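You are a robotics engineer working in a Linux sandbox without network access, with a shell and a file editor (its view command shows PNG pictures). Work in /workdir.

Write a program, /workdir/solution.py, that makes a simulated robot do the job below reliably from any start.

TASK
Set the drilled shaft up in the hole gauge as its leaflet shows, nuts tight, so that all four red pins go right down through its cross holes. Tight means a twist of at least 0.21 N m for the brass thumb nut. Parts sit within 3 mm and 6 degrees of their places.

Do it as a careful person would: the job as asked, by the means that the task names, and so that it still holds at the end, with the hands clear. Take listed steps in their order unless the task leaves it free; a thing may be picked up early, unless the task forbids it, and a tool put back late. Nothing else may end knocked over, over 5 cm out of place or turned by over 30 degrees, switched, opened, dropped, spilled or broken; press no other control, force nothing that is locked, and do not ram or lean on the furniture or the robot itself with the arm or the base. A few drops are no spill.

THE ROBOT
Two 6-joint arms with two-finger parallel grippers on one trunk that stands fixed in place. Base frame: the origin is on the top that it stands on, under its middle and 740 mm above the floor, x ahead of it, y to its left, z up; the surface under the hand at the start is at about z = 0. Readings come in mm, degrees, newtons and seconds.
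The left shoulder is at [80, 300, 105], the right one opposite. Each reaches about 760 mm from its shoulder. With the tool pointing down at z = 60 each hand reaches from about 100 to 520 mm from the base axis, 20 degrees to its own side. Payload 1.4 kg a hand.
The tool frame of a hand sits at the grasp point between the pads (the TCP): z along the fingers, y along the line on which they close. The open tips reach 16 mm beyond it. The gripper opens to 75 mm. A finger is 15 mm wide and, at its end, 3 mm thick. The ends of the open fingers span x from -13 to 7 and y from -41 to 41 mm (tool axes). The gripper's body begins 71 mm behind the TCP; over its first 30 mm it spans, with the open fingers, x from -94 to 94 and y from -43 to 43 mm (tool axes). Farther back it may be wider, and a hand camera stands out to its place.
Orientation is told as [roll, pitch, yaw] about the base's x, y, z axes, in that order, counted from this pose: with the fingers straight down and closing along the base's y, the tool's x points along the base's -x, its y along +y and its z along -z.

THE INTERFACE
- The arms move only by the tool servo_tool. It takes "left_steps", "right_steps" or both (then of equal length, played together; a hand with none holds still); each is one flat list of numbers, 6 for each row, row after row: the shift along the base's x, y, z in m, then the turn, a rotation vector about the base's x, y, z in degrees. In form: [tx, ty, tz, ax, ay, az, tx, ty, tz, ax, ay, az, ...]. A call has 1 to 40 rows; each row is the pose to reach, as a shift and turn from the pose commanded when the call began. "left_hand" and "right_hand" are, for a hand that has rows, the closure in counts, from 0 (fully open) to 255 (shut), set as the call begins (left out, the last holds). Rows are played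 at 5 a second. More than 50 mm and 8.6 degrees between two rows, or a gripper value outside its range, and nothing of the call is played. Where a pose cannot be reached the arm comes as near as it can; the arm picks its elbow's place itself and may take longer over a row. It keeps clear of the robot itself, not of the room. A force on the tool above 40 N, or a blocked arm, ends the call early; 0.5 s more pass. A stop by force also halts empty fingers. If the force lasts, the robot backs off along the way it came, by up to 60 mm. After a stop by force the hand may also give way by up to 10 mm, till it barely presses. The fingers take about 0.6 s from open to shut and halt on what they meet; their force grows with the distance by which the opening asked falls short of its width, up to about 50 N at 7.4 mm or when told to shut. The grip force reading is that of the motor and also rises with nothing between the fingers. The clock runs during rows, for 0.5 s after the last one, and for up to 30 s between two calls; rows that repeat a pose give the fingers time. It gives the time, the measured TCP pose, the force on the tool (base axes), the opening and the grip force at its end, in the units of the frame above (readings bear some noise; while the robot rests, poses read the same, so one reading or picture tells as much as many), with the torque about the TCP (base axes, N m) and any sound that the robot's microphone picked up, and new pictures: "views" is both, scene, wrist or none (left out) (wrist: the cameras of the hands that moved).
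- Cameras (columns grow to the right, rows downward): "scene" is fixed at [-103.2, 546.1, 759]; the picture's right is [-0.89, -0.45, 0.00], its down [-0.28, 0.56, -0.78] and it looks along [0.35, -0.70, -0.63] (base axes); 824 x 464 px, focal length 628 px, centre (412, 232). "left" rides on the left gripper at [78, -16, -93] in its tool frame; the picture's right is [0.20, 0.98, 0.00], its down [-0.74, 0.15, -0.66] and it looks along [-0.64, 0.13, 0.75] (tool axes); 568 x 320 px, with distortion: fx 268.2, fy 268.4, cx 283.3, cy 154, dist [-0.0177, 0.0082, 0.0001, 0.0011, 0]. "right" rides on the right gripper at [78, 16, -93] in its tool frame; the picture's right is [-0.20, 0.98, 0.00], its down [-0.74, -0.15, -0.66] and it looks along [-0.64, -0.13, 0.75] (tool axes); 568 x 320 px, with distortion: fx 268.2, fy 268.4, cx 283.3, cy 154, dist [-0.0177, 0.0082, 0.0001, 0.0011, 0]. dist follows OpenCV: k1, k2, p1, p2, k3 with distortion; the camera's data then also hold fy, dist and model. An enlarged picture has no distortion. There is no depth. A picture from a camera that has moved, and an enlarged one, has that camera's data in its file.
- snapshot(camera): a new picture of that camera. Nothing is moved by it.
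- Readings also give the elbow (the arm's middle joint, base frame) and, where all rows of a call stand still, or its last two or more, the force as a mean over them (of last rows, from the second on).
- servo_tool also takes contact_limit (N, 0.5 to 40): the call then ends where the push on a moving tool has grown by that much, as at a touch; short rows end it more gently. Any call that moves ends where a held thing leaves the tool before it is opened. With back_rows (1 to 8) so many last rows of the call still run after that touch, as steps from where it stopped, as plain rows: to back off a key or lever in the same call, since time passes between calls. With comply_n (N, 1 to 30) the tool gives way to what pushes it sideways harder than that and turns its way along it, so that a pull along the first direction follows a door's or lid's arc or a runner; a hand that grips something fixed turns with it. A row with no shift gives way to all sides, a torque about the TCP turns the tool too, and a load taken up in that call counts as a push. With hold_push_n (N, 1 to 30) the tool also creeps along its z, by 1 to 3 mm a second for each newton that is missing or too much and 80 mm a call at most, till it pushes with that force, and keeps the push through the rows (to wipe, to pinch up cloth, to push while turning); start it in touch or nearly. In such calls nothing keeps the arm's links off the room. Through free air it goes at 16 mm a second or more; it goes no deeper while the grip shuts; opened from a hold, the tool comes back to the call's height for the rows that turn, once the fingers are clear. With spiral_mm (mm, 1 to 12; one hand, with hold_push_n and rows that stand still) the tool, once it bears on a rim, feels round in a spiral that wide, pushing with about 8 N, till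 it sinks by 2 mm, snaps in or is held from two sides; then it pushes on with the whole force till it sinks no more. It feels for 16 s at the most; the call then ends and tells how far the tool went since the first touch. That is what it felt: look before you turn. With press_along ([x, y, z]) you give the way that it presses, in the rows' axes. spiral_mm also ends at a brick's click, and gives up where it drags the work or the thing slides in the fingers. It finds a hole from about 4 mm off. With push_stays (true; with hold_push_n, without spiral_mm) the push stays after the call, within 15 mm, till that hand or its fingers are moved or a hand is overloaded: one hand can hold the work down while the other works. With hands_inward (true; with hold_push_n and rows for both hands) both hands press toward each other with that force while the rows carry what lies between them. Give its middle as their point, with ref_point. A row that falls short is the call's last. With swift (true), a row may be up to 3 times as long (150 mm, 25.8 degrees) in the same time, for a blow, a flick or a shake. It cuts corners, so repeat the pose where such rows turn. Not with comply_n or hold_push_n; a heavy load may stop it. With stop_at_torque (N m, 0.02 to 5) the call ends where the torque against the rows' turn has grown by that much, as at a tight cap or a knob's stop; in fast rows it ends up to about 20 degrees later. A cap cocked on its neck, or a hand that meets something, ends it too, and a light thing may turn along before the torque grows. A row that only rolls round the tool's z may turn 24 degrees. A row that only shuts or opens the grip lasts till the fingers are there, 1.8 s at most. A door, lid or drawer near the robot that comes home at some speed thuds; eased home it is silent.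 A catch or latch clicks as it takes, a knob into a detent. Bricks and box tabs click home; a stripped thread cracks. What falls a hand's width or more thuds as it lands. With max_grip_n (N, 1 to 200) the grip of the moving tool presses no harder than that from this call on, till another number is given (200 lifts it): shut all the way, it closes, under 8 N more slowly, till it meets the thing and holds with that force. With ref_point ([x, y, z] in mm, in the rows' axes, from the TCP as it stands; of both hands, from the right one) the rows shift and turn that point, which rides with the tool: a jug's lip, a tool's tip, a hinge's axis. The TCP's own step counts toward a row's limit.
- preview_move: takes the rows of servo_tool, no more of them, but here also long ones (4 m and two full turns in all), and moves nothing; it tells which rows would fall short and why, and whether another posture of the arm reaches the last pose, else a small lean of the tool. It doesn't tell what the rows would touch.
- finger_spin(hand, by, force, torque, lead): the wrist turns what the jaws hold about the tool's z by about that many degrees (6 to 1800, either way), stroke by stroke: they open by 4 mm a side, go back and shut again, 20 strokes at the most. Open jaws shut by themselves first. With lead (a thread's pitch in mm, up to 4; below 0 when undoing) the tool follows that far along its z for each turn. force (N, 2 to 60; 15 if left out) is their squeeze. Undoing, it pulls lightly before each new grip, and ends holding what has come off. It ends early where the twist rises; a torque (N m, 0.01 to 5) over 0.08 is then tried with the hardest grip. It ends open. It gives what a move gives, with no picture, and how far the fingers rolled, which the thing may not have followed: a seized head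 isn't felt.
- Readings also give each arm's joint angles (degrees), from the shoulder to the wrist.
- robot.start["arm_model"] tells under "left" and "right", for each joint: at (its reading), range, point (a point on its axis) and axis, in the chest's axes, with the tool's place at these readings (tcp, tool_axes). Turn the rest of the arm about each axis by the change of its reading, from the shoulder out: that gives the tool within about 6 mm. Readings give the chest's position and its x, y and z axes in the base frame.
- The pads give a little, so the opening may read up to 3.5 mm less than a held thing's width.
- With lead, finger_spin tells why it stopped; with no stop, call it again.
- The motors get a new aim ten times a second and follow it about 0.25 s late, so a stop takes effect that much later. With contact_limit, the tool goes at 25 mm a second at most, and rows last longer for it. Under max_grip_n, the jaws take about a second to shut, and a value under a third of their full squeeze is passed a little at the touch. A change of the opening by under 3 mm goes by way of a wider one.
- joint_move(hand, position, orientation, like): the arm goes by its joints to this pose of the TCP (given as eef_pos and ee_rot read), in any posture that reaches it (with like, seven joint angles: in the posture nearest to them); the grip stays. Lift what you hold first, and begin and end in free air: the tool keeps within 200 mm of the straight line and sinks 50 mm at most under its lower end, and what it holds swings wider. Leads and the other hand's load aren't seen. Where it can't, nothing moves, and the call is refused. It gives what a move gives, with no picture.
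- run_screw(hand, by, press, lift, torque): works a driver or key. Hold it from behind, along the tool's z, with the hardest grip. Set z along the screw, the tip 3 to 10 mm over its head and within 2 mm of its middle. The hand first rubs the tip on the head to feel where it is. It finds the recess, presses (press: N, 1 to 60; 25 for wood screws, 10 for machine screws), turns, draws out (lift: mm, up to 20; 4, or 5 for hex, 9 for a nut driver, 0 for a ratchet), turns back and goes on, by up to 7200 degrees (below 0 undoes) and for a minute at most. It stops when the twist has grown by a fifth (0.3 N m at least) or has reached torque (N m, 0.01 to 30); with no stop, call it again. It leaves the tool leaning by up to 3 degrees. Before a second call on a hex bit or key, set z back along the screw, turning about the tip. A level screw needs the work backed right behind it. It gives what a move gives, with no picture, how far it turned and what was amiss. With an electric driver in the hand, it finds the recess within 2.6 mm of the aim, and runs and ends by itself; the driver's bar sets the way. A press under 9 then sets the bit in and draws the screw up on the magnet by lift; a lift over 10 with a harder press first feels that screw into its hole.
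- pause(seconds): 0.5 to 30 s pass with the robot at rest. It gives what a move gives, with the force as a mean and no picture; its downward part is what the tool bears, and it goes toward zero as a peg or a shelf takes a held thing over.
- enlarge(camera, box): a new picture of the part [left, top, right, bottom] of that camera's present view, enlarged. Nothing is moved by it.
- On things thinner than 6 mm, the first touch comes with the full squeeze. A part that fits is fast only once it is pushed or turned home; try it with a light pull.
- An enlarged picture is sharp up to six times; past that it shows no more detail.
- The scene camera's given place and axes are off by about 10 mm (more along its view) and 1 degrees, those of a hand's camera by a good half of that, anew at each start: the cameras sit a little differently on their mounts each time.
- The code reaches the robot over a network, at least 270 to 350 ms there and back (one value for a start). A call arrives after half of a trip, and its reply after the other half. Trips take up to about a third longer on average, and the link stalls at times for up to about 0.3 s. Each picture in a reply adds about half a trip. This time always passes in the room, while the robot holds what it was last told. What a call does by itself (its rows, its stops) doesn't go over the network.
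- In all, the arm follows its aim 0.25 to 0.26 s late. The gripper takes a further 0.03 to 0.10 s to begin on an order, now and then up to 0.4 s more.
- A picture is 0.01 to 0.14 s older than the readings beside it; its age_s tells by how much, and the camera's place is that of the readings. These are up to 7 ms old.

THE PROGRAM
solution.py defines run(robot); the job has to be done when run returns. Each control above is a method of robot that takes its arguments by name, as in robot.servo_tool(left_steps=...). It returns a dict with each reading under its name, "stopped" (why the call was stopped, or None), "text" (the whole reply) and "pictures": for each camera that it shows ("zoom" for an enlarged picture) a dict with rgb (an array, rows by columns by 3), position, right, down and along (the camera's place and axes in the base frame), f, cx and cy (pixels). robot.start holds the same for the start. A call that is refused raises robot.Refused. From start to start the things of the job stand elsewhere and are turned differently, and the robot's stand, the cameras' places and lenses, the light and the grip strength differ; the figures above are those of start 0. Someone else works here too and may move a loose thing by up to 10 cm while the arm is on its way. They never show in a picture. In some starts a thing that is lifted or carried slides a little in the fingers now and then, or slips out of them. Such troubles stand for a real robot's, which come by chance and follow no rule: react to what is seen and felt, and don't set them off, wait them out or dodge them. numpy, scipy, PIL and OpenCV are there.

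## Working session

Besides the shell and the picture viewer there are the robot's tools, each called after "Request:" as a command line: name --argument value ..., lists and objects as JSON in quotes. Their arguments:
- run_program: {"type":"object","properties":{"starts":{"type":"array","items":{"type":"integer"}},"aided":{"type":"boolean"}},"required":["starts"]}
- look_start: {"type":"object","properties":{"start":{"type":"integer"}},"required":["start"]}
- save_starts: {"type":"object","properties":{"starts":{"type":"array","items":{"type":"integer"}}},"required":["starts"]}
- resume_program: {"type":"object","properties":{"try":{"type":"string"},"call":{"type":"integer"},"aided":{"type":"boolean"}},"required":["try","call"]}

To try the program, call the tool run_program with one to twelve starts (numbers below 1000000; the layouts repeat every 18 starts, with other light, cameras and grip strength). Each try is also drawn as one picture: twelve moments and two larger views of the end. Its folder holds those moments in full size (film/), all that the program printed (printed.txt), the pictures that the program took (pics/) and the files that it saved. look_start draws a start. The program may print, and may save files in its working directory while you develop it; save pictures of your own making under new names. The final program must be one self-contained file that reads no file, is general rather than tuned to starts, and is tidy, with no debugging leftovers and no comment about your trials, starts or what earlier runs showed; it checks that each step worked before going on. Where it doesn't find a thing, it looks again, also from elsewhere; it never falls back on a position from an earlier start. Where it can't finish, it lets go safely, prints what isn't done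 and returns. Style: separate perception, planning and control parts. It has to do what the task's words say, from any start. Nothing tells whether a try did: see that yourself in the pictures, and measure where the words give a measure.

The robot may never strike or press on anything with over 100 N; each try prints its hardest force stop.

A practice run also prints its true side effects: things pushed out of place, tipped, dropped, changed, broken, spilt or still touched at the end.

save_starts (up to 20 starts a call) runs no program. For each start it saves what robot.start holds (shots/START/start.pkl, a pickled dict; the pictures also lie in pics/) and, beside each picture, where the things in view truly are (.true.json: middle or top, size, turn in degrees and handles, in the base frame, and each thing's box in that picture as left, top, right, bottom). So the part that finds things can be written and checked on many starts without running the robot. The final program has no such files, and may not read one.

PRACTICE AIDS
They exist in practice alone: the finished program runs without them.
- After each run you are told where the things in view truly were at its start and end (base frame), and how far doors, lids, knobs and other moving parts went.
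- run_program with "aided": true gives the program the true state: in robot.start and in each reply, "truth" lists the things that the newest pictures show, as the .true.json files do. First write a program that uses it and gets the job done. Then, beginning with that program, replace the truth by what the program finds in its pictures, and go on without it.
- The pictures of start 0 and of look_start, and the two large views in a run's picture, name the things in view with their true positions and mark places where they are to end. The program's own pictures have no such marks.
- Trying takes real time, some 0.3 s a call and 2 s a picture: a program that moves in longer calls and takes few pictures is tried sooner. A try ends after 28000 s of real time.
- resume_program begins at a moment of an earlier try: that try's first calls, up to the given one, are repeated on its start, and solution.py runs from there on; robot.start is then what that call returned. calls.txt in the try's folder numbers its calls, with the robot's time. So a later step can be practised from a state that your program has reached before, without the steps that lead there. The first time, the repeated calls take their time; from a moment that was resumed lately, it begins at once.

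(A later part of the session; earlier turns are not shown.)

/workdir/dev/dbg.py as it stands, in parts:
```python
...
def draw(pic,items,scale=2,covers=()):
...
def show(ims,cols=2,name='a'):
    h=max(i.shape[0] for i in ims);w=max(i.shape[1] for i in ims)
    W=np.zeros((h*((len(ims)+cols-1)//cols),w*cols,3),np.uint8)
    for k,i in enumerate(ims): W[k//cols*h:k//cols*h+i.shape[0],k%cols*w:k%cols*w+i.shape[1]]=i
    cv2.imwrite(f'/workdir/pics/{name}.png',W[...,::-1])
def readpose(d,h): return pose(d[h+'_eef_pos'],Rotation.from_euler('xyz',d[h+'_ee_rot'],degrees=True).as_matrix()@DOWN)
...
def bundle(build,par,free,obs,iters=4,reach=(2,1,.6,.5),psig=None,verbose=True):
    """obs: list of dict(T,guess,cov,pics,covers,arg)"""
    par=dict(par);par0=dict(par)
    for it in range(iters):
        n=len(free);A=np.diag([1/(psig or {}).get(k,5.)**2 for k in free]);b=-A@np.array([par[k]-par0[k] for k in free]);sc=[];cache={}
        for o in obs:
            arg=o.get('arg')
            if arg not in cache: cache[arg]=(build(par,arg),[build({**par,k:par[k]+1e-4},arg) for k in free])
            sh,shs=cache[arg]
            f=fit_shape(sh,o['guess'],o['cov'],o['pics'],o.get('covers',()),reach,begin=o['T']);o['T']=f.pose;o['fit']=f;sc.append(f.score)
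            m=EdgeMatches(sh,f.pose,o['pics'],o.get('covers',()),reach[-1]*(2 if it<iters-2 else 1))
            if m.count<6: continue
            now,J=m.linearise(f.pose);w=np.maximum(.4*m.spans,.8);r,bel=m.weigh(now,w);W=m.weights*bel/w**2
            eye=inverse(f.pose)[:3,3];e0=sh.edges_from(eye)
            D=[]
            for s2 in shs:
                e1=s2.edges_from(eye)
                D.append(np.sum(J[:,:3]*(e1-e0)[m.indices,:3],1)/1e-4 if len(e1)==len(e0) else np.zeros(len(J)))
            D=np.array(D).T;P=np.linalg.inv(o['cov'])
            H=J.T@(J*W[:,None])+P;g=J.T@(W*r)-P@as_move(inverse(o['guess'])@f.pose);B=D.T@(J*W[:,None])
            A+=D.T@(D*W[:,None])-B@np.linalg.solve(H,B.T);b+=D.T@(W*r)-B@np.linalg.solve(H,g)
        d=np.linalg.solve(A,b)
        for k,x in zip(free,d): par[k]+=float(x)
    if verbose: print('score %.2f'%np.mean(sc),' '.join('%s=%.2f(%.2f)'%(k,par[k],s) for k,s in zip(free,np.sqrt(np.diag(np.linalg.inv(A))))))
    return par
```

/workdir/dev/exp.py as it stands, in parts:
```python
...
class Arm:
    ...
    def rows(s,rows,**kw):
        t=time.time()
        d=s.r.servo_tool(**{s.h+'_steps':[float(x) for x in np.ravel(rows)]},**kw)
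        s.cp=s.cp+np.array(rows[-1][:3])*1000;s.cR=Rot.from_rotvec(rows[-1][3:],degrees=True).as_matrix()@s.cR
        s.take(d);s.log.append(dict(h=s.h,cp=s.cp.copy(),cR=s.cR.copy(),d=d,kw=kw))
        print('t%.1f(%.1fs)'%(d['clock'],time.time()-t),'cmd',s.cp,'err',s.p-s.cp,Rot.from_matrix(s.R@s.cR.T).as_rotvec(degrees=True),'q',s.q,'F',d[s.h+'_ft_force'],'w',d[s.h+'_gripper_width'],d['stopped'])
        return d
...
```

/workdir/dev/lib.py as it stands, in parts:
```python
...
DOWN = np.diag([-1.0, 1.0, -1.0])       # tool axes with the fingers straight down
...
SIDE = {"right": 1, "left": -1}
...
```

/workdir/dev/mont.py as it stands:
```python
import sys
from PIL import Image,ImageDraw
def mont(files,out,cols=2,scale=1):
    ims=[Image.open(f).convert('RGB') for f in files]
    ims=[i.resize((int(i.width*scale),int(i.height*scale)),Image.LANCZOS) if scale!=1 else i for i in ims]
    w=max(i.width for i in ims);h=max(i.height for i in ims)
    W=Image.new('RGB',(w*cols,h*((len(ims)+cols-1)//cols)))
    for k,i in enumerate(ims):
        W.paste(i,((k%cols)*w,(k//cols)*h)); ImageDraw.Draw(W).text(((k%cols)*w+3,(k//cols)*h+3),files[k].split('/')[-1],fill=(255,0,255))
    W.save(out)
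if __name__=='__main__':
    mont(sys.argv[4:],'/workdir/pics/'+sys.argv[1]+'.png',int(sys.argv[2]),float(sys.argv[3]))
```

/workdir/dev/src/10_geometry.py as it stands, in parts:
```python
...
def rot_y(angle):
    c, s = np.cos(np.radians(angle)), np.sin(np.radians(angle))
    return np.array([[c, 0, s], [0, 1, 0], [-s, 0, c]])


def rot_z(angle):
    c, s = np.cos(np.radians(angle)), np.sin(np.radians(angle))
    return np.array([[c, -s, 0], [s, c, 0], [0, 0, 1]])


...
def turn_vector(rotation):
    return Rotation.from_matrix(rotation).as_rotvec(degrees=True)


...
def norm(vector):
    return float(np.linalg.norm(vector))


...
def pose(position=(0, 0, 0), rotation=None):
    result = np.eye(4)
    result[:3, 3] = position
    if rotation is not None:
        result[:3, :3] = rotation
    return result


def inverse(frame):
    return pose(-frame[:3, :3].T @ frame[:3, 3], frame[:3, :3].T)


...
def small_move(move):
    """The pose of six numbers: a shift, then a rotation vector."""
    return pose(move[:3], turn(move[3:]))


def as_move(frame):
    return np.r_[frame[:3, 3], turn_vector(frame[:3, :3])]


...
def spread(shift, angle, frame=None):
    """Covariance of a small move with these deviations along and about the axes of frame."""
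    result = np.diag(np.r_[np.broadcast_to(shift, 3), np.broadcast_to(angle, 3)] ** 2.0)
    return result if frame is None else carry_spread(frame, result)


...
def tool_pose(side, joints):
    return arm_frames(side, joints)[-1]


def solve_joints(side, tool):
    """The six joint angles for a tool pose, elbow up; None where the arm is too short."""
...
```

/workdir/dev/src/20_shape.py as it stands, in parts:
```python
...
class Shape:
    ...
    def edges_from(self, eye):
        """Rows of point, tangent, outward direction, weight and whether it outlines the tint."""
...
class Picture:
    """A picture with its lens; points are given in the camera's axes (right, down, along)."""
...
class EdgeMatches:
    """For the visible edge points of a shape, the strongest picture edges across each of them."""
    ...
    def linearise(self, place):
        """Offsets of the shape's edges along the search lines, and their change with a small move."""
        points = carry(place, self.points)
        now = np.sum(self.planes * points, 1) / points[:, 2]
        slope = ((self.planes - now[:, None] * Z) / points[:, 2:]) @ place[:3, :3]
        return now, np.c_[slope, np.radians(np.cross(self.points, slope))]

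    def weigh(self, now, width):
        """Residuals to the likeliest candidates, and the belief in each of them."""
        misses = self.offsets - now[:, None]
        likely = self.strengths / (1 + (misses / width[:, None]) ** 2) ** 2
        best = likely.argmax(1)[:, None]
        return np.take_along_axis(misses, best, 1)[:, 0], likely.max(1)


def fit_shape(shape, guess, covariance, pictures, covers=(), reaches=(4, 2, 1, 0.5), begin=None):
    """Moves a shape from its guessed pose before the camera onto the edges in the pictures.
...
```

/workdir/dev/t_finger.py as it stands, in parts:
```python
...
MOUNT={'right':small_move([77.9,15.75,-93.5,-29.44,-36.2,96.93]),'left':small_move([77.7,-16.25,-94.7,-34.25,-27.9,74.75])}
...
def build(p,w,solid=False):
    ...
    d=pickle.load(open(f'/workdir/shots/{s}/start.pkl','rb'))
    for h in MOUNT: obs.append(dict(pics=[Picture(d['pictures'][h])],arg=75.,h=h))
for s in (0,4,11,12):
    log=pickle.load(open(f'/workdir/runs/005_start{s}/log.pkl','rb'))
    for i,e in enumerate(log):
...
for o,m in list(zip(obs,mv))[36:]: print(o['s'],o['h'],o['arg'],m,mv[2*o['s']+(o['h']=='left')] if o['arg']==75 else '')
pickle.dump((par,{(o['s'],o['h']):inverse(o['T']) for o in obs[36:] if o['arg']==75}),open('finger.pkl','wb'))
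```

View /workdir/pics/m0.png

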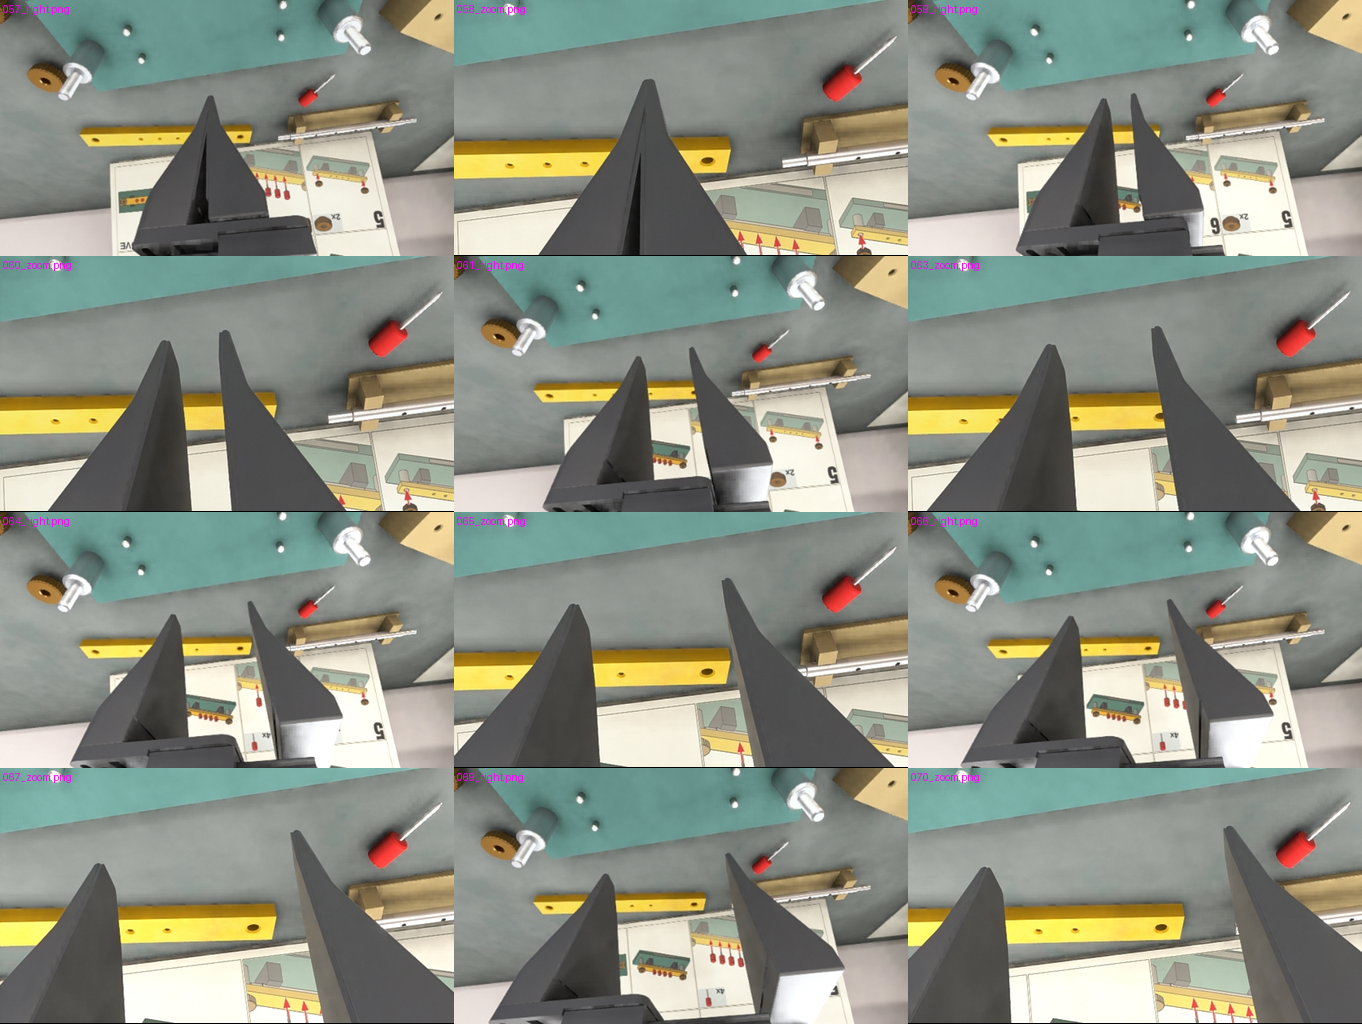

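```bash
cd /workdir/runs; python3 ../dev/mont.py m0 3 0.62 002_start11/pics/0{01,02,03,04,05,06,07,08,10}_zoom.png;  python3 ../dev/mont.py m1 3 0.62 004_start11/pics/0{55,56,58,59,62,63,65,66}_zoom.png; ls 005_start11/pics | head -100 | tr '\n' ' '
```

```text
000_left.json 000_left.png 000_right.json 000_right.png 000_scene.json 000_scene.png 002_right.json 002_right.png 003_right.json 003_right.png 005_right.json 005_right.png 006_right.json 006_right.png 007_zoom.json 007_zoom.png 008_zoom.json 008_zoom.png 010_right.json 010_right.png 011_right.json 011_right.png 013_right.json 013_right.png 014_right.json 014_right.png 016_zoom.json 016_zoom.png 017_zoom.json 017_zoom.png 018_right.json 018_right.png 019_right.json 019_right.png 021_right.json 021_right.png 022_right.json 022_right.png 024_zoom.json 024_zoom.png 025_zoom.json 025_zoom.png 026_right.json 026_right.png 028_right.json 028_right.png 029_right.json 029_right.png 031_right.json 031_right.png 033_zoom.json 033_zoom.png 034_zoom.json 034_zoom.png 035_right.json 035_right.png 036_right.json 036_right.png 038_right.json 038_right.png 039_right.json 039_right.png 041_zoom.json 041_zoom.png 042_zoom.json 042_zoom.png 043_right.json 043_right.png 045_right.json 045_right.png 046_right.json 046_right.png 048_right.json 048_right.png 049_zoom.json 049_zoom.png 050_zoom.json 050_zoom.png 051_right.json 051_right.png 053_right.json 053_right.png 054_right.json 054_right.png 055_right.json 055_right.png 057_zoom.json 057_zoom.png 058_zoom.json 058_zoom.png 059_right.json 059_right.png 060_right.json 060_right.png 062_right.json 062_right.png 063_right.json 063_right.png 064_zoom.json 064_zoom.png 
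```

View /workdir/pics/m0.png

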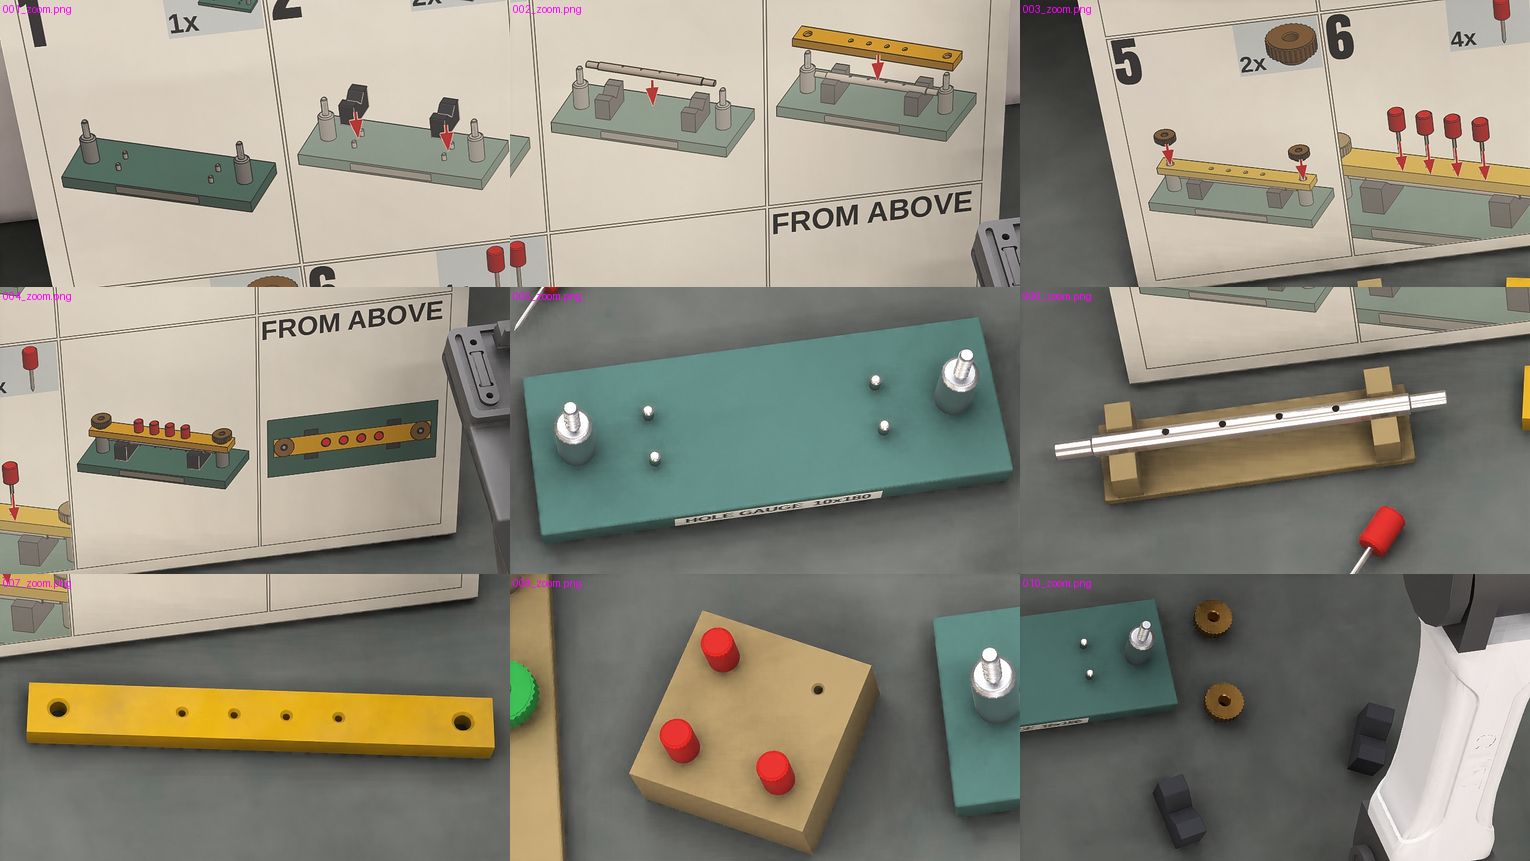

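View /workdir/pics/m1.png

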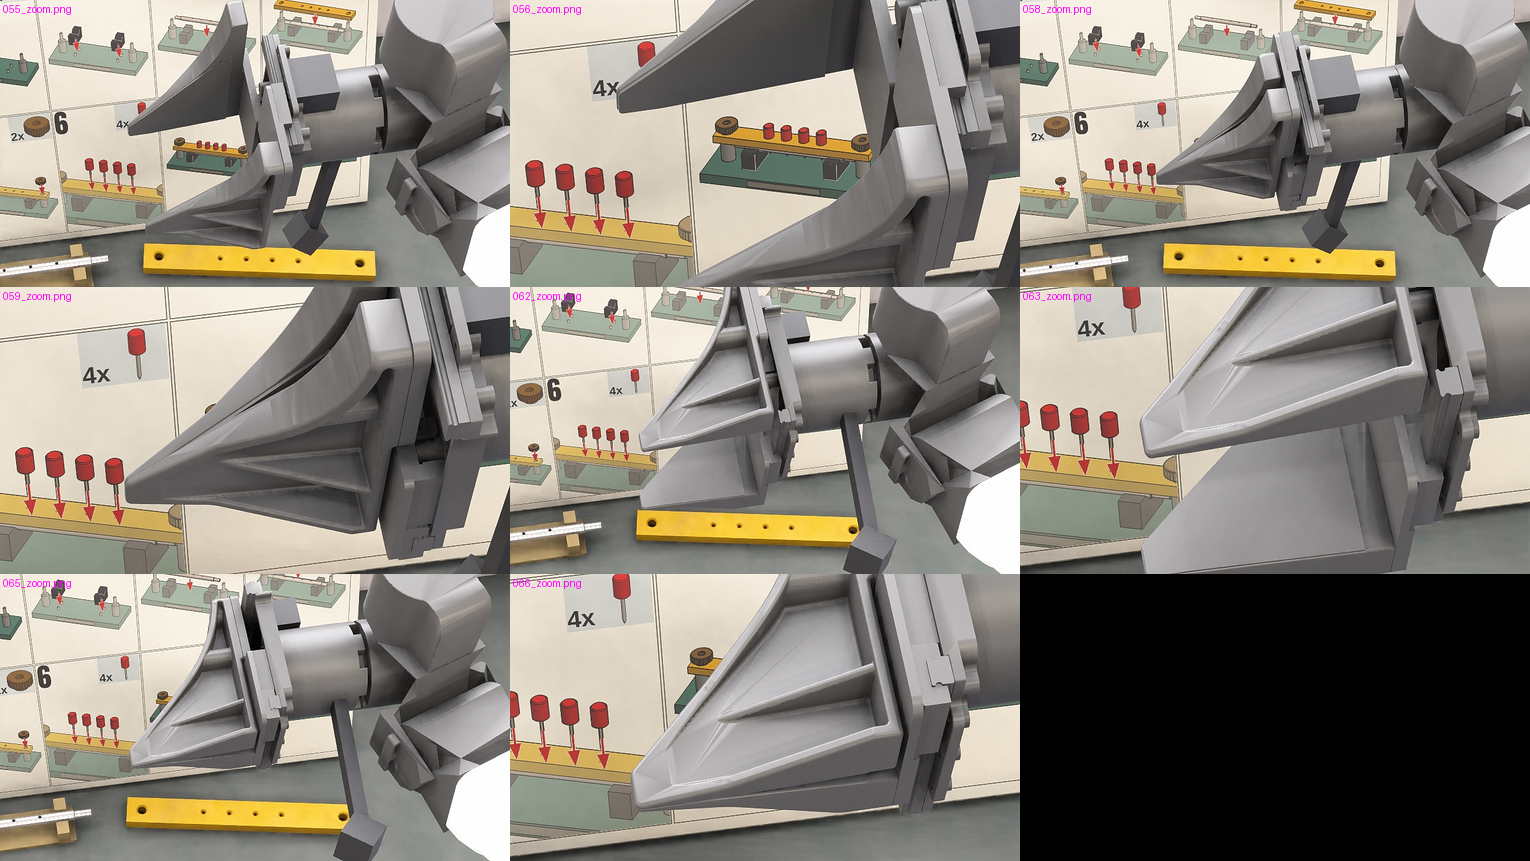

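```bash
cd /workdir; cat > dev/e1.py <<'E'
from dbg import *
import time
class A:
    def __init__(s,robot,h):
        s.r=robot;s.h=h;s.d=robot.start;s.c=readpose(s.d,h);s.q=solve_joints(h,s.c)
    def play(s,Q,**kw):
        P=[tool_pose(s.h,q) for q in Q]
        rows=[np.r_[(p[:3,3]-s.c[:3,3])/1000,turn_vector(p[:3,:3]@s.c[:3,:3].T)] for p in P]
        s.d=s.r.servo_tool(**{s.h+'_steps':[float(x) for x in np.ravel(rows)]},**kw)
        s.c=P[-1];s.q=solve_joints(s.h,readpose(s.d,s.h));return s.d
    def go(s,q,hold=2,**kw):
        q0=solve_joints(s.h,s.c)
        for n in range(1,38):
            P=[tool_pose(s.h,q0+(q-q0)*i/n) for i in range(n+1)]
            if all(norm(a[:3,3]-b[:3,3])<35 and norm(turn_vector(a[:3,:3]@b[:3,:3].T))<7.5 for a,b in zip(P,P[1:])): break
        return s.play([q0+(q-q0)*min(1,(i+1)/n) for i in range(n+hold)],**kw)
F=np.array([.35,.7,.8,.5,.55,.4])
def run(robot):
    out=[]
    for h in ('right',):
        a=A(robot,h);rng=np.random.default_rng(0)
        q0=solve_joints(h,pose((287,-100*SIDE[h],130),rot_z(40*SIDE[h])@rot_y(-15)@DOWN))
        a.go(solve_joints(h,pose((330,-280*SIDE[h],190),rot_y(-20)@DOWN)));a.go(q0)
        def dither(q,amps,k=1,pat=np.array([1,1,-1,1,1,1])):
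            return [q+(-1)**i*m*F*pat for i,m in enumerate(amps) for _ in range(k)]+[q]
        S={'plain':lambda q:[q,q],
           'ff':lambda q:[q+F*np.sign(q-a.q)]*3,
           'd1 2-.6 x10':lambda q:dither(q,np.linspace(2,.6,10)),
           'd1 3-1 x16':lambda q:dither(q,np.linspace(3,1,16)),
           'd1 2.2-.8 x30':lambda q:dither(q,np.linspace(2.2,.8,30)),
           'd2 1.7-.7 x8':lambda q:dither(q,np.linspace(1.7,.7,8),2),
           'd2 1.7-.7 x16':lambda q:dither(q,np.linspace(1.7,.7,16),2),
           'd3 1.5-.7 x12':lambda q:dither(q,np.linspace(1.5,.7,12),3)}
        for name,f in S.items():
            E=[];t=time.time();t0=a.d['clock']
            for i in range(12):
                q=q0+rng.uniform(-.6,.6,6);b=a.q.copy();a.play(f(q));E.append(np.r_[a.q-q,tool_pose(h,a.q)[:3,3]-tool_pose(h,q)[:3,3]]);out.append((name,q,b,a.q.copy()))
            E=np.array(E);print(name,'mean',E.mean(0),'std',E.std(0),'real %.1f sim %.1f'%((time.time()-t)/12,(a.d['clock']-t0)/12))
        # slow ramps
        for sg in (1,-1):
            for i in range(30):
                q=solve_joints(h,a.c)+sg*.08*np.array([1,1,-1,1,1,1]);b=a.q.copy();a.play([q]);out.append(('ramp',q,b,a.q.copy()))
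    pickle.dump(out,open('log.pkl','wb'))
E
cat > solution.py <<'E'
import sys
sys.path.insert(0,'/workdir/dev')
from e1 import run
E
```

```text
(no output)
```

Request:
run_program --starts '[11,4]'

```text
start 11: the program ran to its end; ended at 516 s after 158 calls; force stops 0; side effects: none; picture: runs/006_start11/film.png
truly, at the start (base frame, mm): vee block middle [159.0, -168.0, 15.0], turned -79.0 degrees; vee block middle [193.0, -325.0, 15.0], turned 65.0 degrees; drilled shaft middle [450.0, 94.0, 21.0], turned -89.0 degrees; gauge bar middle [434.0, -146.0, 6.0], turned 80.0 degrees; check pin middle [279.0, 176.0, 30.0], turned 63.0 degrees; check pin middle [318.0, 156.0, 30.0], turned 63.0 degrees; check pin middle [259.0, 137.0, 30.0], turned 63.0 degrees; check pin middle [383.0, 51.0, 7.0], turned 51.0 degrees; brass thumb nut middle [240.0, -221.0, 8.0], turned 164.0 degrees; brass thumb nut middle [310.0, -228.0, 8.0], turned 129.0 degrees; long pillar middle [382.0, 256.0, 52.0], turned 90.0 degrees; roller shaft middle [382.0, 368.0, 75.0], turned 90.0 degrees; thumb nut middle [322.0, 256.0, 16.0], turned 90.0 degrees; toothed pulley middle [322.0, 368.0, 15.0], turned 90.0 degrees; kitting board middle [292.0, 312.0, 17.0], turned -90.0 degrees; feed roller middle [262.0, 312.0, 19.0], turned 90.0 degrees
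truly, at the end (base frame, mm): vee block middle [159.0, -168.0, 15.0], turned -79.0 degrees; vee block middle [193.0, -325.0, 15.0], turned 65.0 degrees; drilled shaft middle [450.0, 94.0, 21.0], turned -89.0 degrees; gauge bar middle [434.0, -146.0, 6.0], turned 80.0 degrees; check pin middle [279.0, 176.0, 30.0], turned 63.0 degrees; check pin middle [318.0, 156.0, 30.0], turned 63.0 degrees; check pin middle [259.0, 137.0, 30.0], turned 63.0 degrees; check pin middle [383.0, 51.0, 7.0], turned 51.0 degrees; brass thumb nut middle [240.0, -221.0, 8.0], turned 164.0 degrees; brass thumb nut middle [310.0, -228.0, 8.0], turned 129.0 degrees; long pillar middle [382.0, 256.0, 52.0], turned 90.0 degrees; roller shaft middle [382.0, 368.0, 75.0], turned 90.0 degrees; hole gauge base middle [286.0, -60.0, 39.0], turned -90.0 degrees; thumb nut middle [322.0, 256.0, 16.0], turned 90.0 degrees; toothed pulley middle [322.0, 368.0, 15.0], turned 90.0 degrees; kitting board middle [292.0, 312.0, 17.0], turned -90.0 degrees
plain mean [-0.03  0.05 -0.01  0.03  0.01 -0.01  0.08 -0.2  -0.2 ] std [0.11 0.34 0.39 0.25 0.22 0.23 1.68 1.22 2.58] real 0.5 sim 1.3
ff mean [-0.06  0.08 -0.04  0.02  0.02 -0.07  0.35 -0.23 -0.2 ] std [0.12 0.23 0.29 0.3  0.16 0.12 0.9  0.97 1.35] real 0.6 sim 1.5
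d1 2-.6 x10 mean [ 0.02  0.14  0.08  0.01  0.03  0.04 -0.27 -0.15 -1.08] std [0.11 0.06 0.1  0.08 0.06 0.08 0.42 0.32 0.36] real 1.3 sim 3.1
d1 3-1 x16 mean [-0.    0.06  0.16 -0.02 -0.02  0.02 -0.43 -0.31 -1.04] std [0.07 0.04 0.07 0.06 0.12 0.12 0.25 0.39 0.31] real 1.6 sim 4.3
d1 2.2-.8 x30 mean [-0.01  0.1   0.1   0.03 -0.06  0.01 -0.47 -0.24 -1.  ] std [0.08 0.06 0.08 0.13 0.08 0.13 0.37 0.57 0.26] real 2.7 sim 7.1
d2 1.7-.7 x8 mean [-0.07  0.04  0.16 -0.02 -0.06 -0.01 -0.31 -0.51 -0.97] std [0.07 0.1  0.14 0.13 0.11 0.11 0.38 0.51 0.61] real 1.6 sim 4.3
d2 1.7-.7 x16 mean [-0.08  0.07  0.18  0.09 -0.05 -0.07 -0.61 -0.98 -1.22] std [0.04 0.1  0.11 0.07 0.09 0.08 0.53 0.48 0.31] real 2.1 sim 7.5
d3 1.5-.7 x12 mean [-0.09  0.06  0.22 -0.02 -0.07 -0.04 -0.4  -0.74 -1.3 ] std [0.07 0.09 0.13 0.15 0.1  0.08 0.39 0.61 0.44] real 2.8 sim 8.3

start 4: the program ran to its end; ended at 517 s after 158 calls; force stops 0; side effects: none; picture: runs/006_start4/film.png
truly, at the start (base frame, mm): vee block middle [372.0, -48.0, 15.0], turned 106.0 degrees; vee block middle [239.0, -249.0, 15.0], turned -15.0 degrees; drilled shaft middle [427.0, 65.0, 21.0], turned -90.0 degrees; gauge bar middle [427.0, -190.0, 6.0], turned -90.0 degrees; check pin middle [117.0, 136.0, 7.0], turned -96.0 degrees; check pin middle [369.0, 157.0, 30.0], turned 81.0 degrees; check pin middle [319.0, 120.0, 30.0], turned 81.0 degrees; check pin middle [363.0, 114.0, 30.0], turned 81.0 degrees; brass thumb nut middle [348.0, -259.0, 8.0], turned 134.0 degrees; brass thumb nut middle [284.0, -318.0, 8.0], turned -166.0 degrees; long pillar middle [382.0, 256.0, 52.0], turned 90.0 degrees; roller shaft middle [382.0, 368.0, 75.0], turned 90.0 degrees; thumb nut middle [322.0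, 256.0, 16.0], turned 90.0 degrees; toothed pulley middle [322.0, 368.0, 15.0], turned 90.0 degrees; kitting board middle [292.0, 312.0, 17.0], turned -90.0 degrees; feed roller middle [262.0, 312.0, 19.0], turned 90.0 degrees
truly, at the end (base frame, mm): vee block middle [372.0, -48.0, 15.0], turned 106.0 degrees; vee block middle [239.0, -249.0, 15.0], turned -15.0 degrees; drilled shaft middle [427.0, 65.0, 21.0], turned -90.0 degrees; gauge bar middle [427.0, -190.0, 6.0], turned -90.0 degrees; check pin middle [117.0, 136.0, 7.0], turned -96.0 degrees; check pin middle [369.0, 157.0, 30.0], turned 81.0 degrees; check pin middle [319.0, 120.0, 30.0], turned 81.0 degrees; check pin middle [363.0, 114.0, 30.0], turned 81.0 degrees; brass thumb nut middle [348.0, -259.0, 8.0], turned 134.0 degrees; brass thumb nut middle [284.0, -318.0, 8.0], turned -166.0 degrees; long pillar middle [382.0, 256.0, 52.0], turned 90.0 degrees; roller shaft middle [382.0, 368.0, 75.0], turned 90.0 degrees; thumb nut middle [322.0, 256.0, 16.0], turned 90.0 degrees; hole gauge base middle [286.0, -60.0, 39.0], turned -90.0 degrees; toothed pulley middle [322.0, 368.0, 15.0], turned 90.0 degrees; kitting board middle [292.0, 312.0, 17.0], turned -90.0 degrees
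plain mean [-0.16 -0.08  0.16 -0.05  0.05 -0.18  0.4  -1.15 -0.32] std [0.3  0.31 0.53 0.3  0.18 0.18 2.35 1.29 3.11] real 0.6 sim 1.3
ff mean [-0.04  0.07  0.07 -0.09  0.01 -0.04  0.28 -0.14 -0.62] std [0.15 0.19 0.27 0.23 0.23 0.24 1.14 1.13 1.57] real 0.6 sim 1.5
d1 2-.6 x10 mean [-0.02  0.08  0.21 -0.16  0.04 -0.07  0.03 -0.31 -1.32] std [0.09 0.1  0.13 0.13 0.12 0.1  0.3  0.34 0.48] real 1.3 sim 3.1
d1 3-1 x16 mean [-0.06  0.06  0.22 -0.12 -0.09 -0.17 -0.18 -0.37 -1.29] std [0.07 0.07 0.07 0.09 0.11 0.11 0.45 0.39 0.33] real 1.5 sim 4.3
d1 2.2-.8 x30 mean [-0.06  0.04  0.21 -0.12 -0.03 -0.09 -0.08 -0.46 -1.15] std [0.06 0.07 0.1  0.1  0.09 0.15 0.43 0.46 0.34] real 2.4 sim 7.1
d2 1.7-.7 x8 mean [-0.13  0.08  0.17 -0.03 -0.06 -0.13 -0.01 -0.83 -1.16] std [0.05 0.07 0.17 0.1  0.11 0.08 0.49 0.37 0.57] real 1.5 sim 4.3
d2 1.7-.7 x16 mean [-0.14  0.03  0.26 -0.11 -0.1  -0.18 -0.07 -0.85 -1.37] std [0.05 0.11 0.15 0.15 0.07 0.1  0.35 0.21 0.43] real 2.1 sim 7.5
d3 1.5-.7 x12 mean [-0.16  0.01  0.3  -0.13 -0.1  -0.13 -0.07 -0.93 -1.43] std [0.08 0.1  0.13 0.14 0.07 0.11 0.4  0.32 0.37] real 2.7 sim 8.3
```

```bash
cd /workdir/dev; python3 - <<'E'
from dbg import *
L=pickle.load(open('../runs/006_start11/log.pkl','rb'))
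R=[e for e in L if e[0]=='ramp'];q0=R[0][1]
for e in R[::2]: print(e[1]-q0,e[3]-q0,e[3]-e[1])
for e in L:
    if e[0].startswith('d1 3'): print(e[3]-e[1])
E
```

```text
[0. 0. 0. 0. 0. 0.] [-0.16  0.12  0.21 -0.17 -0.23 -0.14] [-0.16  0.12  0.21 -0.17 -0.23 -0.14]
[ 0.16  0.16 -0.16  0.16  0.16  0.16] [-0.16  0.12  0.21 -0.17 -0.23 -0.14] [-0.32 -0.04  0.37 -0.33 -0.39 -0.3 ]
[ 0.32  0.32 -0.32  0.32  0.32  0.32] [-0.03  0.13  0.15  0.18 -0.13 -0.11] [-0.35 -0.19  0.47 -0.14 -0.45 -0.43]
[ 0.48  0.48 -0.48  0.48  0.48  0.48] [-0.03  0.16  0.11  0.18 -0.12 -0.11] [-0.51 -0.32  0.59 -0.3  -0.6  -0.59]
[ 0.64  0.64 -0.64  0.64  0.64  0.64] [0.2  0.19 0.07 0.3  0.06 0.21] [-0.44 -0.45  0.71 -0.34 -0.58 -0.43]
[ 0.8  0.8 -0.8  0.8  0.8  0.8] [ 0.17  0.19  0.03  0.34 -0.05  0.18] [-0.63 -0.61  0.83 -0.46 -0.85 -0.62]
[ 0.96  0.96 -0.96  0.96  0.96  0.96] [ 0.78  0.49 -0.48  0.77  0.7   0.77] [-0.18 -0.47  0.48 -0.19 -0.26 -0.19]
[ 1.12  1.12 -1.12  1.12  1.12  1.12] [ 0.86  0.52 -0.54  0.8   0.8   0.75] [-0.26 -0.6   0.58 -0.32 -0.32 -0.37]
[ 1.28  1.28 -1.28  1.28  1.28  1.28] [ 0.87  0.54 -0.58  0.82  0.8   0.77] [-0.41 -0.74  0.7  -0.46 -0.48 -0.51]
[ 1.44  1.44 -1.44  1.44  1.44  1.44] [ 1.12  1.11 -1.07  1.36  1.16  1.11] [-0.32 -0.33  0.37 -0.08 -0.28 -0.33]
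[ 1.6  1.6 -1.6  1.6  1.6  1.6] [ 1.15  1.14 -1.12  1.38  1.17  1.13] [-0.45 -0.46  0.48 -0.22 -0.43 -0.47]
[ 1.76  1.76 -1.76  1.76  1.76  1.76] [ 1.25  1.17 -1.15  1.39  1.19  1.24] [-0.51 -0.59  0.61 -0.37 -0.57 -0.52]
[ 1.92  1.92 -1.92  1.92  1.92  1.92] [ 1.51  1.59 -1.5   1.93  1.53  1.5 ] [-0.41 -0.33  0.42  0.01 -0.39 -0.42]
[ 2.08  2.08 -2.08  2.08  2.08  2.08] [ 1.6   1.68 -1.75  1.99  1.45  1.58] [-0.48 -0.4   0.33 -0.09 -0.63 -0.5 ]
[ 2.24  2.24 -2.24  2.24  2.24  2.24] [ 1.61  1.72 -1.82  2.02  1.46  1.59] [-0.63 -0.52  0.42 -0.22 -0.78 -0.65]
[ 2.24  2.24 -2.24  2.24  2.24  2.24] [ 1.77  1.75 -1.85  2.02  1.5   1.75] [-0.47 -0.49  0.39 -0.22 -0.74 -0.49]
[ 2.08  2.08 -2.08  2.08  2.08  2.08] [ 1.75  1.78 -1.9   2.05  1.49  1.72] [-0.33 -0.3   0.18 -0.03 -0.59 -0.36]
[ 1.92  1.92 -1.92  1.92  1.92  1.92] [ 1.68  1.77 -1.99  2.14  1.5   1.76] [-0.24 -0.15 -0.07  0.22 -0.42 -0.16]
[ 1.76  1.76 -1.76  1.76  1.76  1.76] [ 1.59  1.76 -2.    2.16  1.5   1.76] [-0.17  0.   -0.24  0.4  -0.26  0.  ]
[ 1.6  1.6 -1.6  1.6  1.6  1.6] [ 1.57  1.78 -2.01  2.16  1.5   1.75] [-0.03  0.18 -0.41  0.56 -0.1   0.15]
[ 1.44  1.44 -1.44  1.44  1.44  1.44] [ 1.46  1.65 -1.67  1.54  1.39  1.63] [ 0.02  0.21 -0.23  0.1  -0.05  0.19]
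[ 1.28  1.28 -1.28  1.28  1.28  1.28] [ 1.46  1.71 -1.74  1.65  1.41  1.73] [ 0.18  0.43 -0.46  0.37  0.13  0.45]
[ 1.12  1.12 -1.12  1.12  1.12  1.12] [ 1.36  1.7  -1.73  1.65  1.38  1.64] [ 0.24  0.58 -0.61  0.53  0.26  0.52]
[ 0.96  0.96 -0.96  0.96  0.96  0.96] [ 1.13  1.67 -1.68  1.61  1.28  1.22] [ 0.17  0.71 -0.72  0.65  0.32  0.26]
[ 0.8  0.8 -0.8  0.8  0.8  0.8] [ 0.97  1.65 -1.7   1.66  1.27  1.16] [ 0.17  0.85 -0.9   0.86  0.47  0.36]
[ 0.64  0.64 -0.64  0.64  0.64  0.64] [ 0.71  1.31 -1.19  1.17  1.06  1.09] [ 0.07  0.67 -0.55  0.53  0.42  0.45]
[ 0.48  0.48 -0.48  0.48  0.48  0.48] [ 0.36  1.06 -0.82  0.93  0.48  0.76] [-0.12  0.58 -0.34  0.45  0.    0.28]
[ 0.32  0.32 -0.32  0.32  0.32  0.32] [ 0.39  1.07 -0.83  0.94  0.59  0.79] [ 0.07  0.75 -0.51  0.62  0.27  0.47]
[ 0.16  0.16 -0.16  0.16  0.16  0.16] [ 0.16  0.73 -0.57  0.51  0.52  0.46] [-0.    0.57 -0.41  0.35  0.36  0.3 ]
[-0. -0.  0. -0.  0. -0.] [ 0.15  0.7  -0.54  0.51  0.55  0.55] [ 0.15  0.7  -0.54  0.51  0.55  0.55]
[-0.09  0.02  0.11 -0.01 -0.15 -0.07]
[0.01 0.07 0.13 0.01 0.12 0.11]
[ 0.01  0.09  0.09  0.03 -0.11  0.06]
[ 0.12  0.07  0.04 -0.01  0.07  0.03]
[-0.08  0.09  0.22  0.   -0.07  0.02]
[ 0.08 -0.01  0.18 -0.05 -0.15 -0.12]
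[-0.08  0.05  0.18 -0.05 -0.04 -0.17]
[-0.04  0.09  0.24 -0.02 -0.09 -0.14]
[-0.07  0.02  0.25  0.04 -0.05 -0.01]
[0.07 0.12 0.07 0.   0.2  0.17]
[ 0.09  0.13  0.16 -0.04  0.18  0.19]
[-0.06  0.02  0.2  -0.19 -0.14  0.2 ]
```

```bash
cd /workdir/dev; cat > t_finger2.py <<'E'
from dbg import *
src=open('t_finger.py').read().split('obs=[]')[0];exec(src)
par,mounts=pickle.load(open('finger.pkl','rb'))
G={}
for s in (0,4,11,12):
    log=pickle.load(open(f'/workdir/runs/005_start{s}/log.pkl','rb'))
    for i,e in enumerate(log):
        if 'kw' in e and e['h']+'_hand' in e['kw'] and e['kw'][e['h']+'_hand']<255:
            h=e['h'];G.setdefault((s,h),[]).append((e['d'][h+'_gripper_width'],[Picture(e['d']['pictures'][h]),Picture(log[i+1]['d']['pictures']['zoom'])]))
print({k:[w for w,p in v] for k,v in G.items()})
T={k:inverse(mounts[k]) for k in G}
free=[k for k in par if k not in('za','xa')];par0=dict(par)
for it,reach in enumerate([1.5]*4+[1]*4+[.6]*6):
    n=len(free);A=np.eye(n)/9;b=-A@np.array([par[k]-par0[k] for k in free]);keep={};sc=[]
    for k,V in G.items():
        M=MOUNT[k[1]];P=np.linalg.inv(spread((3.5,3.5,6.5),.5,M));H=P.copy();g=-P@as_move(M@T[k]);B=np.zeros((n,6))
        for w,pics in V:
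            sh=build(par,w);m=EdgeMatches(sh,T[k],pics,(),reach)
            now,J=m.linearise(T[k]);wd=np.maximum(.4*m.spans,.8);r,bel=m.weigh(now,wd);W=m.weights*bel/wd**2
            eye=inverse(T[k])[:3,3];e0=sh.edges_from(eye);D=[]
            for f in free:
                e1=build({**par,f:par[f]+1e-4},w).edges_from(eye);D.append(np.sum(J[:,:3]*(e1-e0)[m.indices,:3],1)/1e-4 if len(e1)==len(e0) else np.zeros(len(J)))
            D=np.array(D).T;H+=J.T@(J*W[:,None]);g+=J.T@(W*r);B+=D.T@(J*W[:,None]);A+=D.T@(D*W[:,None]);b+=D.T@(W*r);sc.append(np.average(np.minimum(bel/.4,1),weights=m.weights))
        A-=B@np.linalg.solve(H,B.T);b-=B@np.linalg.solve(H,g);keep[k]=(H,g,B)
    d=np.linalg.solve(A,b)
    for f,x in zip(free,d): par[f]+=float(x)
    for k,(H,g,B) in keep.items(): T[k]=T[k]@small_move(np.linalg.solve(H,g-B.T@d))
print(np.mean(sc),' '.join('%s=%.2f(%.2f)'%(k,par[k],s) for k,s in zip(free,np.sqrt(np.diag(np.linalg.inv(A))))))
for k in G:
    M=MOUNT[k[1]];print(k,as_move(inverse(M)@inverse(T[k])),[as_move(T[k]@inverse(fit_shape(build(par,w),inverse(M),spread((3.5,3.5,6.5),.5,M),p[:1],(),(1.5,1,.6),begin=T[k]).pose))[:3] for w,p in G[k]])
pickle.dump((par,{k:inverse(T[k]) for k in G}),open('finger2.pkl','wb'))
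k=(11,'right');show([draw(p,[(build(par,w),T[k])],1.3) for w,P in G[k][::2] for p in P])
E
time python3 t_finger2.py
```

```text
{(0, 'right'): [75.0, 45.8, 21.9], (4, 'right'): [75.0, 46.1, 22.2], (4, 'left'): [75.0, 46.1, 21.5], (11, 'right'): [75.2, 46.0, 21.9], (11, 'left'): [74.9, 46.0, 21.7], (12, 'right'): [75.2, 46.1, 22.0], (12, 'left'): [74.9, 46.1, 22.2]}
0.8789683920502396 ya=-0.54(0.04) ta=3.01(0.04) xb=-8.13(0.27) zb=13.47(0.28) yk=7.69(0.05) zk=-10.83(0.21) yc=23.27(0.14) zc=-48.25(0.34) yd=23.31(0.15) zd=-60.38(0.17) yf=3.08(0.18) zf=-47.98(3.00) xg=-46.50(2.00) yg=1.89(0.13) zg=-29.72(2.25) xf=6.54(0.11) xt=6.22(0.14) yb=-0.27(0.05)
(0, 'right') [-2.38  0.98  0.83 -0.26  0.57 -0.21] [array([ 0.03, -0.24, -0.12]), array([ 0.19, -0.01,  0.24]), array([ 0.49, -0.12,  0.93])]
(4, 'right') [ 2.94 -5.82  5.12 -0.66 -0.41 -0.4 ] [array([-0.37,  0.17, -0.01]), array([ 0.05,  0.24, -0.18]), array([ 0.3 ,  0.4 , -0.19])]
(4, 'left') [ -0.61 -11.98  10.06  -0.03   0.55  -0.18] [array([0.11, 0.08, 0.14]), array([-0.29,  0.12, -0.46]), array([0.11, 0.31, 1.5 ])]
(11, 'right') [ 7.89  0.79 -2.34  0.22  0.64 -0.53] [array([ 0.2 , -0.21,  0.16]), array([ 0.09, -0.15,  0.22]), array([-0.04, -0.16,  0.8 ])]
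(11, 'left') [-1.19  3.66  3.33 -0.15  0.03 -0.43] [array([ 0.13, -0.09,  0.24]), array([-0.02, -0.13, -0.11]), array([ 0.32, -0.09,  0.73])]
(12, 'right') [ 3.31 -3.11 -2.66 -0.47  0.05 -0.41] [array([-0.07,  0.1 , -0.02]), array([0.17, 0.13, 0.04]), array([0.12, 0.04, 0.83])]
(12, 'left') [ 1.51 -2.11  1.91  0.17  0.39  0.59] [array([ 0.26, -0.02,  0.06]), array([ 0.08,  0.07, -0.53]), array([-0.34, -0.01, -0.44])]
real	0m5.798s
user	0m5.524s
sys	0m0.253s
```

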